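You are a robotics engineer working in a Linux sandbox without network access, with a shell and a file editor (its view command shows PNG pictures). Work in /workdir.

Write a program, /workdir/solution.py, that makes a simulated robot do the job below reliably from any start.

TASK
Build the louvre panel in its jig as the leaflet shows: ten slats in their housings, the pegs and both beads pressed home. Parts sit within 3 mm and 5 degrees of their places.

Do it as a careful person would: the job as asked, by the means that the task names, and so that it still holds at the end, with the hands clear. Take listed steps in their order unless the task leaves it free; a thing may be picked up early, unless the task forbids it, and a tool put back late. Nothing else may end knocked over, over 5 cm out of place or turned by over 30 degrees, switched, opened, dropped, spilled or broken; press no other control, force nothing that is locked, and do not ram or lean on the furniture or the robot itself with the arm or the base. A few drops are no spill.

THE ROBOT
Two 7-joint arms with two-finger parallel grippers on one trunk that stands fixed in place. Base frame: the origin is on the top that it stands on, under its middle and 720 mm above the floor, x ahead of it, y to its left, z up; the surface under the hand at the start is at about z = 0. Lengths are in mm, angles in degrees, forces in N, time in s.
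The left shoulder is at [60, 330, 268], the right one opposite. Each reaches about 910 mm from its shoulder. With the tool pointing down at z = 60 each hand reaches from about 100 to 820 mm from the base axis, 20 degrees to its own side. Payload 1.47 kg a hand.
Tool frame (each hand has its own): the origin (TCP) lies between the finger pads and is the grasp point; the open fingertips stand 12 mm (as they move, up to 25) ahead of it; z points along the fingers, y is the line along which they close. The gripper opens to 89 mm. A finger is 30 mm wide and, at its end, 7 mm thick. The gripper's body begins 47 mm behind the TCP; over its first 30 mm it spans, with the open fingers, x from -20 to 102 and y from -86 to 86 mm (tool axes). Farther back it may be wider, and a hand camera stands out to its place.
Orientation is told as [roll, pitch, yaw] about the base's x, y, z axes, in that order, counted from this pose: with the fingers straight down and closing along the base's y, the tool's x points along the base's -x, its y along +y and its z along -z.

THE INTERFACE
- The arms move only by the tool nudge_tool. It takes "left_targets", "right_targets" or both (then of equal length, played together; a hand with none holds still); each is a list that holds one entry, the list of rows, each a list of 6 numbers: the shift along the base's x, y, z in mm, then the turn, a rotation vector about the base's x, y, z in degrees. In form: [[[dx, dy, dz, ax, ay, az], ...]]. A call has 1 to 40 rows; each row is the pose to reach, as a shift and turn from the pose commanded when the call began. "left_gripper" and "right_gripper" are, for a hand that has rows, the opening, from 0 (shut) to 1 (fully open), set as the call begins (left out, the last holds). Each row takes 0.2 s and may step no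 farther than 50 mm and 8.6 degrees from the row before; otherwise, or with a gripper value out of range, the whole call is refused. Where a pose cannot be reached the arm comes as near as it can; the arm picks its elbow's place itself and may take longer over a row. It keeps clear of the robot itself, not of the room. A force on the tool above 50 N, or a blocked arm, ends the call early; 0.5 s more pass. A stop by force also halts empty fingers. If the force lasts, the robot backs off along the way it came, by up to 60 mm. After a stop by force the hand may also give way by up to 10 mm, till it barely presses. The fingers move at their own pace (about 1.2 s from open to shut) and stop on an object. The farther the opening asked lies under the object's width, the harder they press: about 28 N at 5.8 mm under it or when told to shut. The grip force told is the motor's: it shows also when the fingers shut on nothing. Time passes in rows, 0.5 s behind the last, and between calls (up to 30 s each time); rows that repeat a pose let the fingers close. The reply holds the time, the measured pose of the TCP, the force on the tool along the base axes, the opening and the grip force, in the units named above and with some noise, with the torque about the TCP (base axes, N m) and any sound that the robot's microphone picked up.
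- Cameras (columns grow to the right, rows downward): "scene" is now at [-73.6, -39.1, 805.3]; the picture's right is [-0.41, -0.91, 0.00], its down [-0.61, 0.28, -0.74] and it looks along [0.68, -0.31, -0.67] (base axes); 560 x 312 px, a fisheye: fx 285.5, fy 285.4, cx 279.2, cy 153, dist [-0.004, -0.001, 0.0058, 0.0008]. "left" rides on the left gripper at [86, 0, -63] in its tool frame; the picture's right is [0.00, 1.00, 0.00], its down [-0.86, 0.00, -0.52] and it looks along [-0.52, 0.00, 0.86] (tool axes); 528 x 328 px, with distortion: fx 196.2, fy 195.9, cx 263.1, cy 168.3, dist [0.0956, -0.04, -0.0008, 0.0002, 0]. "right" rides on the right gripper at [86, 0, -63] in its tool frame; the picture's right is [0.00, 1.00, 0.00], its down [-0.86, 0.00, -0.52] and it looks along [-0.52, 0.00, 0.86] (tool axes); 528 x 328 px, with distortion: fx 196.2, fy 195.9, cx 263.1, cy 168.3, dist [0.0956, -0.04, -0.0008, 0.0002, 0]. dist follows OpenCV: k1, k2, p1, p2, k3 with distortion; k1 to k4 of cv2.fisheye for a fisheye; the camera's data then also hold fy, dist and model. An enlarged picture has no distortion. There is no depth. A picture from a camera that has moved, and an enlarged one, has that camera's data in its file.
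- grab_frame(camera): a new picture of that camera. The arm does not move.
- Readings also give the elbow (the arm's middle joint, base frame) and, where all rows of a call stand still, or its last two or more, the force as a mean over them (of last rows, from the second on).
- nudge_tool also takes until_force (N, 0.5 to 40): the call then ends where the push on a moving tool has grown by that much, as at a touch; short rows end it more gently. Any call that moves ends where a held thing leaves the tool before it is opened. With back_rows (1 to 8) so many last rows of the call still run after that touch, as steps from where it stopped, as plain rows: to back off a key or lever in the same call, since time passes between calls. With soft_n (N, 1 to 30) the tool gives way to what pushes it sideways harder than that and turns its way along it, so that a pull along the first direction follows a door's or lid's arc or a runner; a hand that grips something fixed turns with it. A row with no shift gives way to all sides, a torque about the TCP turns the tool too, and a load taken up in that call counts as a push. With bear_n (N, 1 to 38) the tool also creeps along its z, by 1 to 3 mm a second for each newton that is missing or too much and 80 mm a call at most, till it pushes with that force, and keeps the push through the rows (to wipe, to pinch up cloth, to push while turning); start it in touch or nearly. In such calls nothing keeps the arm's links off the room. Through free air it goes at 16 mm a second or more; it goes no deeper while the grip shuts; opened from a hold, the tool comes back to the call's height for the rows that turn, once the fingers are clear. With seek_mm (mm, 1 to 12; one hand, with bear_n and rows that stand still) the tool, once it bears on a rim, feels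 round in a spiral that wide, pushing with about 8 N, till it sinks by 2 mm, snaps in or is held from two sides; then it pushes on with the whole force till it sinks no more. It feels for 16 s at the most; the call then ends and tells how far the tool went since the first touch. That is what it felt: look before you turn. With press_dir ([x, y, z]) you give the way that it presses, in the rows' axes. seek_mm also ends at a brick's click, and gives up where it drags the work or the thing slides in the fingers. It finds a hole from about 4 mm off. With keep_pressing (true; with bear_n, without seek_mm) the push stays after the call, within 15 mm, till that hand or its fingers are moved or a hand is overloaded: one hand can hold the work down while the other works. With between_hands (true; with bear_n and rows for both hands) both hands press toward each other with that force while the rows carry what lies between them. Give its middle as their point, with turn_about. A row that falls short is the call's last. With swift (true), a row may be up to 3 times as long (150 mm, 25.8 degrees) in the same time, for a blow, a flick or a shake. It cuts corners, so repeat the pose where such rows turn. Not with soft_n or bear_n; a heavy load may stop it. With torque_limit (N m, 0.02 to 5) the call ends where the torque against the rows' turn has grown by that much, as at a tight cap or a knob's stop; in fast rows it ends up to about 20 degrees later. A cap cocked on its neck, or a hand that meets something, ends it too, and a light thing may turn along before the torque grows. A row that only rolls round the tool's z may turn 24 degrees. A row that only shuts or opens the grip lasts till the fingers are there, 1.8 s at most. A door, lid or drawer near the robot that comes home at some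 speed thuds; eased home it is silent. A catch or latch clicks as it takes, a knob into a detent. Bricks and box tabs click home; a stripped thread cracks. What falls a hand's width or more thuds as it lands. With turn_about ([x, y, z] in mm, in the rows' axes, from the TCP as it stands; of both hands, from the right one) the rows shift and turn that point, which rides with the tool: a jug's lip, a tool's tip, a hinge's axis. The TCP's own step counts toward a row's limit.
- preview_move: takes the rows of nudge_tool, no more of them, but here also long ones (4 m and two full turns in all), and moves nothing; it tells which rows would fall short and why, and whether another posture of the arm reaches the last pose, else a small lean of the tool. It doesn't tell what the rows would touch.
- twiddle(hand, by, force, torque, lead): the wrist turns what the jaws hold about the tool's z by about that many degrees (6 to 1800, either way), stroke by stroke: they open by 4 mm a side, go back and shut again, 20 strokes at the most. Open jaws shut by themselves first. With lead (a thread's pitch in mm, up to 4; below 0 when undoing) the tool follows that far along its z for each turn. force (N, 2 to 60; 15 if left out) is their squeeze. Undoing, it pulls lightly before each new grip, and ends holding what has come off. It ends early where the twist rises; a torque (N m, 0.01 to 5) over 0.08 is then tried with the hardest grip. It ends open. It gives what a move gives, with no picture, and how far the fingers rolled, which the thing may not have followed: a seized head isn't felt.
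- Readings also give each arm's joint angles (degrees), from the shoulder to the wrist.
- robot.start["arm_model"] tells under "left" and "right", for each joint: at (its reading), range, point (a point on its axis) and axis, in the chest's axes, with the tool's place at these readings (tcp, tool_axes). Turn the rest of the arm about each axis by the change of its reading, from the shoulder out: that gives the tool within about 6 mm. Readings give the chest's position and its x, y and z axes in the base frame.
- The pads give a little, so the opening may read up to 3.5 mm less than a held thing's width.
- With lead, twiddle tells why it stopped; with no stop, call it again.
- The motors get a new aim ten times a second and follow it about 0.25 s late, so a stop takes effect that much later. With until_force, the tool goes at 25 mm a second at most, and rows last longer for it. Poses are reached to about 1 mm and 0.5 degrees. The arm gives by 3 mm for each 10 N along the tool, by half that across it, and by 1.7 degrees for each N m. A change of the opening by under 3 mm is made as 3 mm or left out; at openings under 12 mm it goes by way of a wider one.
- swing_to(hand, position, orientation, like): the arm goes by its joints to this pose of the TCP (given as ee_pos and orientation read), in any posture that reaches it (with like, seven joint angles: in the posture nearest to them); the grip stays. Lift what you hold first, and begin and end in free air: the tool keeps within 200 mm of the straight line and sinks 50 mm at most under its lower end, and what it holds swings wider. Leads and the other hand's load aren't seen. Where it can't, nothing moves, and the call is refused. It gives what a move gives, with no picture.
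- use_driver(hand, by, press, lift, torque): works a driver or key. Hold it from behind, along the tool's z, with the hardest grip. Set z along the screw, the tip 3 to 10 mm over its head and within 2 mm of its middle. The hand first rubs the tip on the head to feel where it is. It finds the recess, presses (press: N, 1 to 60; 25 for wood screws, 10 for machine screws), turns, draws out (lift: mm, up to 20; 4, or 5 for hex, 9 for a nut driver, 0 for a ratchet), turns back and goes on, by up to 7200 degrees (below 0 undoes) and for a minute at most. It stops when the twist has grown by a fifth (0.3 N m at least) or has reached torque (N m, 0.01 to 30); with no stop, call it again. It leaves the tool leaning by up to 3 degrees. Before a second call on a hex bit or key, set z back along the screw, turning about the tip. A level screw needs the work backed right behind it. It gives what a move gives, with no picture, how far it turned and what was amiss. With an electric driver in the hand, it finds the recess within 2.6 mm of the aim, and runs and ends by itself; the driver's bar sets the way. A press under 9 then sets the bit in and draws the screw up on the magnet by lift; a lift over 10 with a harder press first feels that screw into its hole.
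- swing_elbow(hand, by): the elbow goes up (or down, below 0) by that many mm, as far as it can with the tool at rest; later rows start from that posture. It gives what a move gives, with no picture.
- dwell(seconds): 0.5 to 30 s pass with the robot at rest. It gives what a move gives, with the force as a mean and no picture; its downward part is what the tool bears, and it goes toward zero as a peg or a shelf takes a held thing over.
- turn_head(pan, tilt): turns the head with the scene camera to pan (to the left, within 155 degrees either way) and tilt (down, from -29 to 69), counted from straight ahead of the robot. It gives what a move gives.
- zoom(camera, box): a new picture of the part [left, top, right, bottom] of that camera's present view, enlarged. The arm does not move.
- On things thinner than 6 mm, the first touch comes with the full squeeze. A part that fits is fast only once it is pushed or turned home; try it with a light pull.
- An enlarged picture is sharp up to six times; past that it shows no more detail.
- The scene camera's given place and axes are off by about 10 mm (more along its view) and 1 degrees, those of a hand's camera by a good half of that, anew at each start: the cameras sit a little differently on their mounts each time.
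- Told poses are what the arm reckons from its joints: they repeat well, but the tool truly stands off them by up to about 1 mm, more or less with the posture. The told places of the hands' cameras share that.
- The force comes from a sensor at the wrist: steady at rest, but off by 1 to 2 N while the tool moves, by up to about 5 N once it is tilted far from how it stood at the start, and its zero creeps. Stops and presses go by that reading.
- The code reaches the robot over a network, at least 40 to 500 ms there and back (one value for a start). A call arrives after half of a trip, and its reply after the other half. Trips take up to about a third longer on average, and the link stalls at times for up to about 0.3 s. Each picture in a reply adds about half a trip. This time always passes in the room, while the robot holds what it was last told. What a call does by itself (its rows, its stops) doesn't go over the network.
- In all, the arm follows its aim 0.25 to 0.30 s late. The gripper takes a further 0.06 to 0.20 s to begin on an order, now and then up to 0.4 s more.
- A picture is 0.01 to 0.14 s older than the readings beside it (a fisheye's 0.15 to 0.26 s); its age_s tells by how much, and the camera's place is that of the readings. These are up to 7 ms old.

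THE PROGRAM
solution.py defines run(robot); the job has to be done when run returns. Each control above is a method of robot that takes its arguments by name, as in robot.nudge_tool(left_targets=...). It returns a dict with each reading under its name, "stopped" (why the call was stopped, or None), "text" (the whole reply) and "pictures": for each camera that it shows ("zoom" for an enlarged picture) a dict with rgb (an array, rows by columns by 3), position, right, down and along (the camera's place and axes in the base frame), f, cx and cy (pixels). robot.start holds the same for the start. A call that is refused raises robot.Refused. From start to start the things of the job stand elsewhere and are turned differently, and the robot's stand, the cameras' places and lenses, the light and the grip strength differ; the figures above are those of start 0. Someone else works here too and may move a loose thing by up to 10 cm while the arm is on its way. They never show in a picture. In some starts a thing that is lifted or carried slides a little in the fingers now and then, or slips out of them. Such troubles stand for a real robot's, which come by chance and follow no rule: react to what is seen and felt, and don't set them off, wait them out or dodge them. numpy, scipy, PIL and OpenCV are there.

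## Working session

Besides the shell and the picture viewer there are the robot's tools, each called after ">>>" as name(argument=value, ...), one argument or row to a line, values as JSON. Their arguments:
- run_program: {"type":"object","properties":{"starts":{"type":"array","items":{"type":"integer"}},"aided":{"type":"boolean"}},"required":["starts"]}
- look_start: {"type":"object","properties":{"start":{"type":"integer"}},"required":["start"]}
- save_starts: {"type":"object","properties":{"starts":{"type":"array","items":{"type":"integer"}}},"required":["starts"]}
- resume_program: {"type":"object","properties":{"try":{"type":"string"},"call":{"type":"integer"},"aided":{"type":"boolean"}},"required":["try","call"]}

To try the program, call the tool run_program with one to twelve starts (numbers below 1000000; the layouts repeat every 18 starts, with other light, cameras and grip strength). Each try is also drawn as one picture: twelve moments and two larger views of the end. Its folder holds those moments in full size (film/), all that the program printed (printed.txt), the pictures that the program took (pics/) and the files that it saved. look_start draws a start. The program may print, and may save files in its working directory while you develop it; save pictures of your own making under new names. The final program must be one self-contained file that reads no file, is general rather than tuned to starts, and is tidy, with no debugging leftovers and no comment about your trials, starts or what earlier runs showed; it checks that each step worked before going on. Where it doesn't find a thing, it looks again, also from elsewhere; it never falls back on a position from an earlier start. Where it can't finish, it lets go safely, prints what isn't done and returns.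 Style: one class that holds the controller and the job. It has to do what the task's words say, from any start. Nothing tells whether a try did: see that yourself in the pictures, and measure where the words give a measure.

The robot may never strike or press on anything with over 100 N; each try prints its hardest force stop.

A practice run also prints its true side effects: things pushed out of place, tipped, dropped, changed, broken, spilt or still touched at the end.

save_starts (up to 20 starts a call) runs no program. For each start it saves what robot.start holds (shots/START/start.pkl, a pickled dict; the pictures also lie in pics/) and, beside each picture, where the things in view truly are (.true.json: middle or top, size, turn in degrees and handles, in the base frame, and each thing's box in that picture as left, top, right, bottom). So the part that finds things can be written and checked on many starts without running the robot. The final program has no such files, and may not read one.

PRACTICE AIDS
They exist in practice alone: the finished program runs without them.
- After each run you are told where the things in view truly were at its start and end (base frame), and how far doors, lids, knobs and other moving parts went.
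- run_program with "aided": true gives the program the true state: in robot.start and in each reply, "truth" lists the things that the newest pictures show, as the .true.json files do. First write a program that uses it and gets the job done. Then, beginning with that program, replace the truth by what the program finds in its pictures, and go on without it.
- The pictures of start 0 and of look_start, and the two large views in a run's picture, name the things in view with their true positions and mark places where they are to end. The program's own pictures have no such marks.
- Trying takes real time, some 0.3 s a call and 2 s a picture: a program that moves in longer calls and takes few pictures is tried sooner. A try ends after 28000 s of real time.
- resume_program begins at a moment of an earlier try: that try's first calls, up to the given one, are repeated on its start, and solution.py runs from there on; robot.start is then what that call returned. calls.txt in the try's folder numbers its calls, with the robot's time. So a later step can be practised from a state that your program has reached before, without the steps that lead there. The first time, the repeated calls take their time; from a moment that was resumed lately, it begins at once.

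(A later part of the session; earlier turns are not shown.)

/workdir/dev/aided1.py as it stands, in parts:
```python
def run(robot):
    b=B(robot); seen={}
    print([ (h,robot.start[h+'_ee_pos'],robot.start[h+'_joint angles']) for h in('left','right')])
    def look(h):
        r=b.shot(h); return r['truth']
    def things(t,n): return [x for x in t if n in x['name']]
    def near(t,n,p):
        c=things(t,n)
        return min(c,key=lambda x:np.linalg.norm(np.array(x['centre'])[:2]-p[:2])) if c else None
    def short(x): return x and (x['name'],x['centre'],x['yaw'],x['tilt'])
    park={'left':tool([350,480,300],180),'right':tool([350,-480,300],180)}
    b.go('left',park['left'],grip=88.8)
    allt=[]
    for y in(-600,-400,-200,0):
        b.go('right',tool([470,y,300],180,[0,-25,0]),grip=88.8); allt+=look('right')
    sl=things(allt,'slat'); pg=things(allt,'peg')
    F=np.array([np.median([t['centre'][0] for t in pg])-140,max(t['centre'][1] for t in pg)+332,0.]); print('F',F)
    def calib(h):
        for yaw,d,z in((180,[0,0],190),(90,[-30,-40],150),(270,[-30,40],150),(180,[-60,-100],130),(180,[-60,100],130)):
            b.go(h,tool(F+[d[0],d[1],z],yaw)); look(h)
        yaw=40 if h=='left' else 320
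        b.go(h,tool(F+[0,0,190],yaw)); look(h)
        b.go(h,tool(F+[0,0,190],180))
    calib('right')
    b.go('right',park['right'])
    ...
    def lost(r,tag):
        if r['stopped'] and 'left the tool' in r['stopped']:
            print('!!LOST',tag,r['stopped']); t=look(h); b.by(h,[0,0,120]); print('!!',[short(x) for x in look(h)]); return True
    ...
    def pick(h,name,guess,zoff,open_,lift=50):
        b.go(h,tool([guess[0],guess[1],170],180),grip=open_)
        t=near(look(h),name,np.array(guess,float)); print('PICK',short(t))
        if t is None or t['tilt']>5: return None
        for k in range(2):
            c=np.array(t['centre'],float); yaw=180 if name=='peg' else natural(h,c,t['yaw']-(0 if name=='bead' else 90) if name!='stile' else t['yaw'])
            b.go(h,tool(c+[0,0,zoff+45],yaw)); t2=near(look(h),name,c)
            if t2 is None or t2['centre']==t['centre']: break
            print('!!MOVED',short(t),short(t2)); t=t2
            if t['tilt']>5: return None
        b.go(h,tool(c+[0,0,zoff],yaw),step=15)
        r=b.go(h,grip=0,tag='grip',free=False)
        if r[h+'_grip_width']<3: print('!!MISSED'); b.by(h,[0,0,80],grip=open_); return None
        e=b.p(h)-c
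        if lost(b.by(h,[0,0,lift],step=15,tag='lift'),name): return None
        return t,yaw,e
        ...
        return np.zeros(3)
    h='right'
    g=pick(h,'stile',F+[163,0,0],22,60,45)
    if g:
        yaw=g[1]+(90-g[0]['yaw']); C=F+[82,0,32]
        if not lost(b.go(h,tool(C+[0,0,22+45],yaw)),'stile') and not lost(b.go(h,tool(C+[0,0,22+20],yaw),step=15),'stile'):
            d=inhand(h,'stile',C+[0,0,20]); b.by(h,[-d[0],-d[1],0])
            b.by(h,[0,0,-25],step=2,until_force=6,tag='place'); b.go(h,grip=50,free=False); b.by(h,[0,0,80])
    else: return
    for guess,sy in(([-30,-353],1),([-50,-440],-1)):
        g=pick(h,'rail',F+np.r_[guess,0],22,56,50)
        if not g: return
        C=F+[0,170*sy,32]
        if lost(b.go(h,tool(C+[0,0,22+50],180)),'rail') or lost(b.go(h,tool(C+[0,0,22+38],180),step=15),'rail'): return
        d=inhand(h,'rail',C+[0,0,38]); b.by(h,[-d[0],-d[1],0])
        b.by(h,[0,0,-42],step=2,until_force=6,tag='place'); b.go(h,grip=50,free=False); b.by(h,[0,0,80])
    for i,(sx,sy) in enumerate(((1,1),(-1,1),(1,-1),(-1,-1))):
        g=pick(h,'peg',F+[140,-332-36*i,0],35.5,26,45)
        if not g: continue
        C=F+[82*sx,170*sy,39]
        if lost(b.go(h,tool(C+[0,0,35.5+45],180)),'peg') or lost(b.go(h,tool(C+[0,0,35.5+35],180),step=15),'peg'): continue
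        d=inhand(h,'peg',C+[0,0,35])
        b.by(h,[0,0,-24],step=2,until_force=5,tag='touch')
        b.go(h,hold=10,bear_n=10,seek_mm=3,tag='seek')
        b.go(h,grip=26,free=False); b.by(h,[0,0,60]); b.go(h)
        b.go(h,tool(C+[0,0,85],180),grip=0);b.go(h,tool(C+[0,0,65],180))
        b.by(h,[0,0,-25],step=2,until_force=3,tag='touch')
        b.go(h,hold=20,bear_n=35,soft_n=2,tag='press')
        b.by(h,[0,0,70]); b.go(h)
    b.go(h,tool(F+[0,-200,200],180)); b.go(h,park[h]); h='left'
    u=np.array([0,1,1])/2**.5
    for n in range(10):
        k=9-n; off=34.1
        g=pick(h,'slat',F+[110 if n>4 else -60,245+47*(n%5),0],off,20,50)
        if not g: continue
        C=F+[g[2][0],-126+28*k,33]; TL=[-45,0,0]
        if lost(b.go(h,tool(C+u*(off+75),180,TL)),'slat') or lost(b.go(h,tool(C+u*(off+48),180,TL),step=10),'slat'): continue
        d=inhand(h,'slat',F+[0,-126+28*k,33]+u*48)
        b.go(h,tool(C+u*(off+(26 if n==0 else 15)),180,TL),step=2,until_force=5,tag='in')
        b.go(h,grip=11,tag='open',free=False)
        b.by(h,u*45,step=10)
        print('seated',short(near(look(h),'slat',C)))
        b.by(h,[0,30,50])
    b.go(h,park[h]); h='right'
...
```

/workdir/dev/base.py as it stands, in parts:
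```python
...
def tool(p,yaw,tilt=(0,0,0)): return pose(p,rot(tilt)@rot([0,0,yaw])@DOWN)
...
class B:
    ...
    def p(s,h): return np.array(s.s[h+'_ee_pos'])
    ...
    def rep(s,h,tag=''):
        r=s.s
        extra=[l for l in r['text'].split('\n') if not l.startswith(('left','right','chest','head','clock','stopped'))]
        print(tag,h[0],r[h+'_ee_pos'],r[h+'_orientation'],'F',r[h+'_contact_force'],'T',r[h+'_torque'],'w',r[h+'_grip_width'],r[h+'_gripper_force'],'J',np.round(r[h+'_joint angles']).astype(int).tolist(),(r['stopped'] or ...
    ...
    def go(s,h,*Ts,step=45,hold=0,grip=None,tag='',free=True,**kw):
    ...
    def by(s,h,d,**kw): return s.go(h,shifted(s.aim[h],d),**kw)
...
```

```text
truly, at the start (base frame, mm): closing stile middle [660.0, -177.0, 32.0], turned 90.0 degrees; louvre rail middle [467.0, -602.0, 32.0], turned 90.0 degrees; louvre rail middle [446.0, -535.0, 32.0], turned 81.0 degrees; louvre slat middle [607.0, 68.0, 33.0], turned 90.0 degrees; louvre slat middle [607.0, 115.0, 33.0], turned 90.0 degrees; louvre slat middle [607.0, 162.0, 33.0], turned 90.0 degrees; louvre slat middle [607.0, 209.0, 33.0], turned 90.0 degrees; louvre slat middle [607.0, 256.0, 33.0], turned 90.0 degrees; louvre slat middle [437.0, 68.0, 33.0], turned 90.0 degrees; louvre slat middle [437.0, 115.0, 33.0], turned 90.0 degrees; louvre slat middle [437.0, 162.0, 33.0], turned 90.0 degrees; louvre slat middle [437.0, 209.0, 33.0], turned 90.0 degrees; louvre slat middle [437.0, 256.0, 33.0], turned 90.0 degrees; cover bead middle [522.0, -467.0, 26.0], turned -180.0 degrees; oak peg middle [637.0, -617.0, 39.0], turned 90.0 degrees; oak peg middle [637.0, -581.0, 39.0], turned 90.0 degrees
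truly, at the end (base frame, mm): closing stile middle [607.0, -476.0, 32.0], turned 101.0 degrees; louvre rail middle [558.0, -658.0, 32.0], turned 101.0 degrees; louvre rail middle [496.0, -323.0, 32.0], turned 100.0 degrees; louvre slat middle [591.0, -229.0, 33.0], turned 100.0 degrees; louvre slat middle [582.0, -183.0, 33.0], turned 100.0 degrees; louvre slat middle [574.0, -137.0, 33.0], turned 100.0 degrees; louvre slat middle [566.0, -92.0, 33.0], turned 100.0 degrees; louvre slat middle [495.0, -72.0, 30.0], turned 126.0 degrees; louvre slat middle [424.0, -260.0, 33.0], turned 100.0 degrees; louvre slat middle [416.0, -215.0, 33.0], turned 100.0 degrees; louvre slat middle [407.0, -167.0, 33.0], turned 100.0 degrees; louvre slat middle [399.0, -123.0, 33.0], turned 100.0 degrees; louvre slat middle [390.0, -73.0, 33.0], turned 100.0 degrees; cover bead middle [604.0, -771.0, 26.0], turned -170.0 degrees; oak peg middle [415.0, -337.0, 39.0], turned 98.0 degrees; oak peg middle [576.0, -309.0, 39.0], turned 100.0 degrees
1, 0.1, 179.6] F [-0.4, -0.2, -0.1] T [0.04, -0.03, 0.0] w 42.0 0.0 J [-3, 6, -14, 120, 2, 54, -18]  ['the right upper arm leant on something, up to 25 N', 'hardest press of base, trunk or arm so far: 62 N', 'stops so far: 2']
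PICK ('cover bead', [604.0, -771.0, 26.0], -169.0, 0)
 r [598.6, -753.1, 104.1] [-0.2, -0.4, -169.9] F [-0.3, 0.2, 0.2] T [-0.02, -0.04, 0.0] w 42.0 0.0 J [-30, 53, -14, 59, 12, 69, -53] row 8 (right hand): the arm was blocked (upper arm on someth ['the right upper arm leant on something, up to 67 N', 'hardest press of base, trunk or arm so far: 63 N', 'stops so far: 3']
 r [600.9, -755.0, 97.9] [-0.1, -0.3, -169.8] F [-0.7, 0.5, -0.1] T [-0.04, -0.08, -0.02] w 42.0 0.1 J [-31, 54, -14, 58, 12, 69, -53] row 3 (right hand): the arm was blocked (upper arm on someth ['the right upper arm leant on something, up to 58 N', 'hardest press of base, trunk or arm so far: 63 N', 'stops so far: 4']
grip r [601.3, -755.3, 99.3] [0.1, -0.1, -169.8] F [-0.2, 0.1, -0.1] T [-0.01, -0.02, 0.01] w 0.0 21.1 J [-31, 54, -14, 59, 12, 69, -53]  ['the right upper arm leant on something, up to 47 N', 'hardest press of base, trunk or arm so far: 63 N', 'stops so far: 4']
!!MISSED
 r [601.2, -754.4, 178.3] [0.1, -0.2, -169.6] F [-0.1, 0.1, -0.3] T [-0.01, 0.0, 0.0] w 41.6 0.0 J [-32, 52, -14, 49, 11, 80, -52]  ['the right upper arm leant on something, up to 47 N', 'hardest press of base, trunk or arm so far: 63 N', 'stops so far: 4']
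 r [496.5, -177.3, 248.5] [0.1, -0.2, 179.8] F [-0.5, 0.0, -0.2] T [0.03, -0.05, 0.0] w 41.6 0.0 J [12, -2, 7, 116, 0, 66, 19]  ['the right upper arm leant on something, up to 14 N', 'hardest press of base, trunk or arm so far: 63 N', 'stops so far: 4']
[('closing stile', [607.0, -476.0, 32.0], 101.0, 0), ('louvre rail', [558.0, -658.0, 32.0], 101.0, 0), ('louvre rail', [496.0, -323.0, 32.0], 100.0, 0), ('louvre slat', [591.0, -229.0, 33.0], 100.0, 0), ('louvre slat', [582.0, -183.0, 33.0], 100.0, 0), ('louvre slat', [574.0, -137.0, 33.0], 100.0, 0), ('louvre slat', [566.0, -92.0, 33.0], 100.0, 8), ('louvre slat', [495.0, -72.0, 30.0], 126.0, 90), ('louvre slat', [424.0, -260.0, 33.0], 100.0, 0), ('louvre slat', [416.0, -215.0, 33.0], 100.0, 6), ('louvre slat', [407.0, -167.0, 33.0], 100.0, 0), ('louvre slat', [399.0, -123.0, 33.0], 100.0, 8), ('louvre slat', [390.0, -73.0, 33.0], 100.0, 8), ('cover bead', [604.0, -771.0, 26.0], -170.0, 0), ('oak peg', [415.0, -337.0, 39.0], 98.0, 1), ('oak peg', [576.0, -309.0, 39.0], 100.0, 0)]

start 15: the program ran to its end; ended at 412 s after 301 calls; force stops 0; side effects: none; picture: runs/015_start15/film.png
truly, at the start (base frame, mm): closing stile middle [648.0, -112.0, 32.0], turned -87.0 degrees; louvre rail middle [409.0, -575.0, 32.0], turned 94.0 degrees; louvre rail middle [467.0, -480.0, 32.0], turned 90.0 degrees; louvre slat middle [607.0, 118.0, 33.0], turned 90.0 degrees; louvre slat middle [607.0, 165.0, 33.0], turned 90.0 degrees; louvre slat middle [607.0, 212.0, 33.0], turned 90.0 degrees; louvre slat middle [607.0, 259.0, 33.0], turned 90.0 degrees; louvre slat middle [607.0, 306.0, 33.0], turned 90.0 degrees; louvre slat middle [437.0, 118.0, 33.0], turned 90.0 degrees; louvre slat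 middle [437.0, 165.0, 33.0], turned 90.0 degrees; louvre slat middle [437.0, 212.0, 33.0], turned 90.0 degrees; louvre slat middle [437.0, 259.0, 33.0], turned 90.0 degrees; louvre slat middle [437.0, 306.0, 33.0], turned 90.0 degrees; cover bead middle [522.0, -417.0, 26.0], turned -180.0 degrees; oak peg middle [637.0, -567.0, 39.0], turned 90.0 degrees; oak peg middle [637.0, -531.0, 39.0], turned 90.0 degrees
truly, at the end (base frame, mm): closing stile middle [591.0, -219.0, 44.0], turned 87.0 degrees; louvre rail middle [505.0, -34.0, 42.0], turned 94.0 degrees; louvre rail middle [473.0, -400.0, 53.0], turned 88.0 degrees; louvre slat middle [487.0, -297.0, 46.0], turned -103.0 degrees; louvre slat middle [520.0, -281.0, 45.0], turned -93.0 degrees; louvre slat middle [504.0, -187.0, 34.0], turned -10.0 degrees; louvre slat middle [436.0, -234.0, 39.0], turned 0.0 degrees; louvre slat middle [494.0, -248.0, 41.0], turned -94.0 degrees; louvre slat middle [506.0, -84.0, 22.0], turned -104.0 degrees; louvre slat middle [490.0, -105.0, 38.0], turned 161.0 degrees; louvre slat middle [505.0, -154.0, 22.0], turned -115.0 degrees; louvre slat middle [474.0, -309.0, 42.0], turned 105.0 degrees; louvre slat middle [502.0, -335.0, 47.0], turned 152.0 degrees; cover bead middle [522.0, -417.0, 26.0], turned -180.0 degrees; oak peg middle [511.0, -402.0, 77.0], turned -159.0 degrees; oak peg middle [647.0, -22.0, 21.0], turned 96.0 degrees
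J [12, 11, -23, 127, 7, 43, -16]  
 r [526.9, -419.0, 61.0] [-0.3, 1.0, 179.9] F [0.0, -2.1, 14.6] T [0.22, -0.08, -0.04] w 48.8 8.2 J [11, 17, -22, 128, 11, 36, -19]  
grip r [526.5, -420.0, 61.7] [-0.2, 0.9, 179.6] F [-0.4, -3.3, 16.4] T [0.23, -0.04, -0.04] w 43.6 14.5 J [11, 17, -22, 128, 11, 36, -19]  
lift r [521.4, -418.2, 89.7] [-0.2, 0.0, 179.8] F [0.0, 0.1, -0.4] T [-0.01, 0.02, 0.0] w 27.6 11.5 J [12, 13, -23, 127, 8, 41, -16] row 3 (right hand): the held thing left the tool; the comman 
!!LOST bead stopped in row 3 (right hand): the held thing left the tool; the commanded pose is now the measured one
 r [521.2, -417.9, 209.6] [-0.1, -0.2, 179.9] F [-0.2, 0.0, -0.1] T [0.0, -0.02, 0.01] w 27.6 20.4 J [12, 1, -24, 119, 1, 60, -11]  
!! [('closing stile', [591.0, -219.0, 44.0], 87.0, 4), ('louvre rail', [505.0, -34.0, 42.0], 94.0, 5), ('louvre rail', [473.0, -400.0, 53.0], 88.0, 4), ('louvre slat', [487.0, -297.0, 46.0], -103.0, 97), ('louvre slat', [520.0, -281.0, 45.0], -93.0, 86), ('louvre slat', [504.0, -187.0, 34.0], -10.0, 88), ('louvre slat', [436.0, -234.0, 39.0], 0.0, 175), ('louvre slat', [494.0, -248.0, 41.0], -94.0, 100), ('louvre slat', [506.0, -84.0, 22.0], -104.0, 90), ('louvre slat', [490.0, -105.0, 38.0], 161.0, 90), ('louvre slat', [505.0, -154.0, 22.0], -115.0, 90), ('louvre slat', [474.0, -309.0, 42.0], 105.0, 90), ('louvre slat', [502.0, -335.0, 47.0], 152.0, 83), ('cover bead', [522.0, -417.0, 26.0], -180.0, 0), ('oak peg', [511.0, -402.0, 77.0], -159.0, 89), ('cover bead', [523.0, -364.0, 26.0], -180.0, 1)]
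 r [497.7, -200.8, 250.0] [-0.1, 0.0, 179.8] F [-0.2, -0.1, 0.0] T [0.0, -0.02, 0.01] w 27.6 20.3 J [24, -3, -8, 117, 0, 66, 17]  
[('closing stile', [591.0, -219.0, 44.0], 87.0, 4), ('louvre rail', [505.0, -34.0, 42.0], 94.0, 5), ('louvre rail', [473.0, -400.0, 53.0], 88.0, 4), ('louvre slat', [487.0, -297.0, 46.0], -103.0, 97), ('louvre slat', [520.0, -281.0, 45.0], -93.0, 86), ('louvre slat', [504.0, -187.0, 34.0], -10.0, 88), ('louvre slat', [436.0, -234.0, 39.0], 0.0, 175), ('louvre slat', [494.0, -248.0, 41.0], -94.0, 100), ('louvre slat', [506.0, -84.0, 22.0], -104.0, 90), ('louvre slat', [490.0, -105.0, 38.0], 161.0, 90), ('louvre slat', [505.0, -154.0, 22.0], -115.0, 90), ('louvre slat', [474.0, -309.0, 42.0], 105.0, 90), ('louvre slat', [502.0, -335.0, 47.0], 152.0, 83), ('cover bead', [522.0, -417.0, 26.0], -180.0, 0), ('oak peg', [511.0, -402.0, 77.0], -159.0, 89), ('oak peg', [647.0, -22.0, 21.0], 96.0, 85)]
```

```bash
cd /workdir && grep -n -E "PICK|!!|^F |leant" runs/015_start14/printed.txt | cut -c1-150 | head -24; sed -n '50,62p' runs/015_start14/printed.txt | cut -c1-200; for s in 1 2 3 4 6 7 8 9 12 13 15; do echo "== $s"; grep -E "MOVED|LOST" runs/015_start$s/printed.txt | cut -c1-140; grep -m1 -n leant runs/015_start$s/printed.txt | cut -c1-220; done
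```

```text
7:F [ 497. -177.    0.]
28:PICK ('closing stile', [660.0, -177.0, 32.0], 90.0, 0)
41:PICK ('louvre rail', [446.0, -535.0, 32.0], 81.0, 0)
54:PICK ('louvre rail', [467.0, -602.0, 32.0], 90.0, 0)
67:PICK ('oak peg', [637.0, -581.0, 39.0], 90.0, 0)
87:PICK ('oak peg', [637.0, -617.0, 39.0], 90.0, 0)
107:PICK ('oak peg', [637.0, -545.0, 39.0], 90.0, 0)
114:!!SLID peg [-164.  340.  -35.] 90.0 0
127:PICK ('oak peg', [579.0, -347.0, 39.0], 97.0, 1)
129:!!MOVED ('oak peg', [579.0, -347.0, 39.0], 97.0, 1) ('oak peg', [415.0, -7.0, 39.0], 90.0, 0)
136:!!SLID peg [-1.  7.  0.] 95.0 8
151:PICK ('louvre slat', [389.0, -77.0, 33.0], 101.0, 7)
153:PICK ('louvre slat', [389.0, -77.0, 33.0], 101.0, 7)
155:PICK ('louvre slat', [556.0, -44.0, 33.0], 101.0, 0)
169:PICK ('louvre slat', [493.0, -72.0, 30.0], 126.0, 90)
171:PICK ('louvre slat', [493.0, -72.0, 30.0], 126.0, 90)
173:PICK ('louvre slat', [565.0, -92.0, 33.0], 101.0, 8)
175:PICK ('louvre slat', [565.0, -92.0, 33.0], 101.0, 8)
177:PICK ('louvre slat', [565.0, -92.0, 33.0], 101.0, 8)
179:PICK ('louvre slat', [493.0, -72.0, 30.0], 126.0, 90)
181:PICK ('louvre slat', [493.0, -72.0, 30.0], 126.0, 90)
184:PICK ('cover bead', [604.0, -771.0, 26.0], -169.0, 0)
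185: r [600.9, -750.2, 106.1] [-0.2, 0.1, -169.2] F [-0.1, 0.0, -0.2] T [0.02, 0.0, 0.0] w 41.6 0.0 J [-29, 53, -16, 60, 13, 69, -55] row 9 (right han
186: r [602.3, -750.7, 110.6] [-0.1, 0.2, -169.1] F [-0.2, 0.1, -0.1] T [-0.01, -0.02, -0.01] w 41.2 0.1 J [-29, 53, -16, 59, 13, 70, -55] row 2 (righ
place r [498.7, -6.2, 53.9] [-0.1, 0.1, 179.9] F [-0.5, -0.1, 0.5] T [0.02, -0.12, 0.0] w 39.6 27.3 J [25, 28, 12, 110, -9, 42, 42] row 21 (right hand): TOUCH; the 
 r [498.2, -7.1, 53.7] [-0.1, 0.1, 179.9] F [-0.2, 0.2, -0.1] T [-0.02, -0.02, 0.01] w 50.0 0.0 J [25, 28, 12, 111, -9, 42, 42]  
 r [498.4, -6.7, 133.6] [-0.1, 0.1, 179.9] F [-0.2, 0.0, 0.3] T [0.01, -0.02, 0.0] w 50.0 0.1 J [24, 20, 14, 107, -6, 53, 41]  
 r [447.5, -615.9, 169.5] [0.0, 0.0, -180.0] F [-0.2, -0.1, 0.1] T [0.01, -0.02, 0.0] w 56.0 0.0 J [-16, 6, -21, 120, 3, 54, -39]  
PICK ('louvre rail', [467.0, -602.0, 32.0], 90.0, 0)
 r [467.1, -601.5, 99.7] [0.0, -0.1, -180.0] F [0.1, -0.2, 0.4] T [0.02, 0.03, -0.01] w 56.0 0.1 J [-15, 14, -19, 122, 7, 44, -38]  
 r [466.8, -601.4, 54.2] [0.0, 0.0, -180.0] F [0.1, -0.1, 0.2] T [0.01, 0.03, 0.0] w 56.0 0.1 J [-17, 20, -17, 124, 10, 38, -41]  
grip r [467.2, -602.2, 54.0] [-0.1, 0.0, -180.0] F [0.0, -0.1, 0.4] T [-0.03, 0.01, 0.0] w 39.6 28.0 J [-17, 20, -17, 124, 10, 38, -41]  
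lift r [466.8, -602.0, 104.0] [-0.1, 0.0, -180.0] F [-0.1, 0.0, -1.4] T [0.01, 0.0, -0.01] w 39.6 28.4 J [-16, 14, -19, 122, 6, 45, -38]  
 r [497.4, -347.2, 104.0] [-0.1, 0.0, -180.0] F [0.2, 0.1, -1.0] T [-0.02, 0.03, -0.01] w 39.6 27.9 J [4, 5, -6, 134, 1, 42, -3]  
 r [496.7, -347.6, 92.2] [-0.1, 0.0, -180.0] F [-0.1, 0.2, -1.0] T [-0.03, -0.01, -0.01] w 39.6 27.8 J [4, 6, -6, 134, 1, 40, -3]  
inhand rail [0. 0. 0.] 90.0 0
 r [496.7, -347.6, 92.5] [-0.1, 0.0, -180.0] F [-0.3, 0.1, -1.0] T [-0.01, -0.04, -0.01] w 39.6 27.6 J [4, 6, -6, 134, 1, 40, -3]  
== 1
!!LOST peg stopped in row 8 (right hand): the held thing left the tool; the commanded pose is now the measured one
!!LOST bead stopped in row 3 (right hand): the held thing left the tool; the commanded pose is now the measured one
!!LOST bead stopped in row 3 (right hand): the held thing left the tool; the commanded pose is now the measured one
== 2
!!MOVED ('louvre rail', [467.0, -480.0, 32.0], 90.0, 0) ('louvre rail', [504.0, -526.0, 32.0], 89.0, 0)
!!LOST peg stopped in row 9 (right hand): the held thing left the tool; the commanded pose is now the measured one
!!MOVED ('oak peg', [643.0, -470.0, 39.0], 80.0, 0) ('oak peg', [610.0, -287.0, 73.0], 160.0, 86)
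== 3
!!LOST peg stopped in row 8 (right hand): the held thing left the tool; the commanded pose is now the measured one
== 4
!!LOST peg stopped in row 8 (right hand): the held thing left the tool; the commanded pose is now the measured one
!!LOST bead stopped in row 3 (right hand): the held thing left the tool; the commanded pose is now the measured one
98: r [638.3, -724.8, 175.1] [0.6, 0.4, 179.8] F [0.0, -0.1, -0.3] T [0.02, 0.0, -0.02] w 25.9 0.0 J [-30, 56, -11, 42, 9, 82, -37] row 1 (right hand): the arm was blocked (upper arm on someth ['the right upper arm leant
== 6
!!LOST peg stopped in row 8 (right hand): the held thing left the tool; the commanded pose is now the measured one
!!MOVED ('cover bead', [523.0, -363.0, 26.0], -180.0, 0) ('cover bead', [523.0, -363.0, 27.0], -180.0, 2)
!!MOVED ('cover bead', [523.0, -363.0, 27.0], -180.0, 2) ('cover bead', [523.0, -363.0, 26.0], -180.0, 2)
223:in l [497.1, -262.1, 69.3] [45.2, -0.1, 179.9] F [-0.3, 1.3, 2.4] T [-0.01, 0.16, -0.08] w 5.9 27.3 J [10, 65, 51, 89, -25, 14, 50]  ['the left upper arm leant on something, up to 8 N']
== 7
!!MOVED ('louvre rail', [395.0, -562.0, 32.0], -86.0, 0) ('louvre rail', [465.0, -508.0, 32.0], -87.0, 0)
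!!MOVED ('louvre rail', [465.0, -508.0, 32.0], -87.0, 0) ('louvre rail', [465.0, -507.0, 32.0], -87.0, 0)
!!LOST peg stopped in row 8 (right hand): the held thing left the tool; the commanded pose is now the measured one
!!LOST slat stopped in row 4 (left hand): the held thing left the tool; the commanded pose is now the measured one
!!LOST bead stopped in row 2 (right hand): the held thing left the tool; the commanded pose is now the measured one
== 8
== 9
!!LOST rail stopped in row 8 (right hand): the held thing left the tool; the commanded pose is now the measured one
== 12
!!LOST peg stopped in row 8 (right hand): the held thing left the tool; the commanded pose is now the measured one
!!LOST slat stopped in row 4 (left hand): the held thing left the tool; the commanded pose is now the measured one
!!LOST slat stopped in row 4 (left hand): the held thing left the tool; the commanded pose is now the measured one
!!LOST bead stopped in row 4 (right hand): the held thing left the tool; the commanded pose is now the measured one
== 13
!!LOST rail stopped in row 4 (right hand): the held thing left the tool; the commanded pose is now the measured one
    print('!!LOST',tag,r['stopped']); t=look(h); b.by(h,[0,0,120]); print('!!',[short(x) for x in look(h)]); return True
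== 15
!!LOST peg stopped in row 8 (right hand): the held thing left the tool; the commanded pose is now the measured one
!!LOST bead stopped in row 4 (right hand): the held thing left the tool; the commanded pose is now the measured one
!!LOST bead stopped in row 3 (right hand): the held thing left the tool; the commanded pose is now the measured one
```

```bash
cd /workdir && python3 - <<'EOF'
s=open('dev/aided1.py').read()
s=s.replace("""    b=B(robot); seen={}
""","""    import sys; sys.stdout=open('log.txt','w',buffering=1)
    b=B(robot); seen={}
""")
s=s.replace("""sl=things(allt,'slat'); pg=things(allt,'peg')
    F=np.array([np.median([t['centre'][0] for t in pg])-140,max(t['centre'][1] for t in pg)+332,0.]); print('F',F)""",
"""sl=things(robot.start['truth']+allt,'slat')
    F=np.array([max(t['centre'][0] for t in sl)-110,min(t['centre'][1] for t in sl)-245,0.]); print('F',F)""")
s=s.replace("def short(x): return x and (x['name'],x['centre'],x['yaw'],x['tilt'])","def short(x): return x and (x['name'],x['centre'],x.get('yaw'),x.get('tilt'))")
s=s.replace("""        c=things(t,n)
""","""        c=[x for x in things(t,n) if 'hinge' not in x['name']]
        if n in('peg','slat') and not any(np.linalg.norm(np.array(x['centre'])[:2]-p[:2])<20 for x in c): return None
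""")
s=s.replace("""        t=near(look(h),name,np.array(guess,float)); print('PICK',short(t))
""","""        t=near(look(h),name,np.array(guess,float)); print('PICK',short(t))
        if t is None and name=='peg': t=dict(name='peg',centre=[guess[0],guess[1],39],yaw=0,tilt=0)
""")
s=s.replace("t=look(h); b.by(h,[0,0,120]); print('!!',[short(x) for x in look(h)]); return True","t=look(h); b.by(h,[0,0,120],grip=60); print('!!',[short(x) for x in look(h) if tag in x['name']]); return True")
s=s.replace("""    else: return
    for guess""","""    else: return
    for guess""")
s=s.replace("b.go(h,tool(C+[0,0,35.5+45],180)),'peg') or lost(b.go(h,tool(C+[0,0,35.5+35],180),step=15)","b.go(h,tool(C+[0,0,35.5+45],180)),'peg') or lost(b.go(h,tool(C+[0,0,35.5+35],180),step=15)")
s=s.replace("""        C=F+[g[2][0],-126+28*k,33]""","""        C=F+[g[2][0],-126+28*k,33]; print('elbow',b.s[h+'_elbow'])""")
s=s.replace("""    for n in range(10):
""","""    for n in range(10):
        if abs(b.s[h+'_joint angles'][2])>25: b.s=robot.swing_elbow(hand=h,by=40); b.rep(h,'swing')
""")
open('dev/aided1.py','w').write(s)
EOF
cat dev/base.py dev/aided1.py > solution.py; rm -rf runs/00[2-5]_* ; df -h /workdir | tail -1
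```

```text
/dev/vda        252G  1.8G   80G   3% /
```

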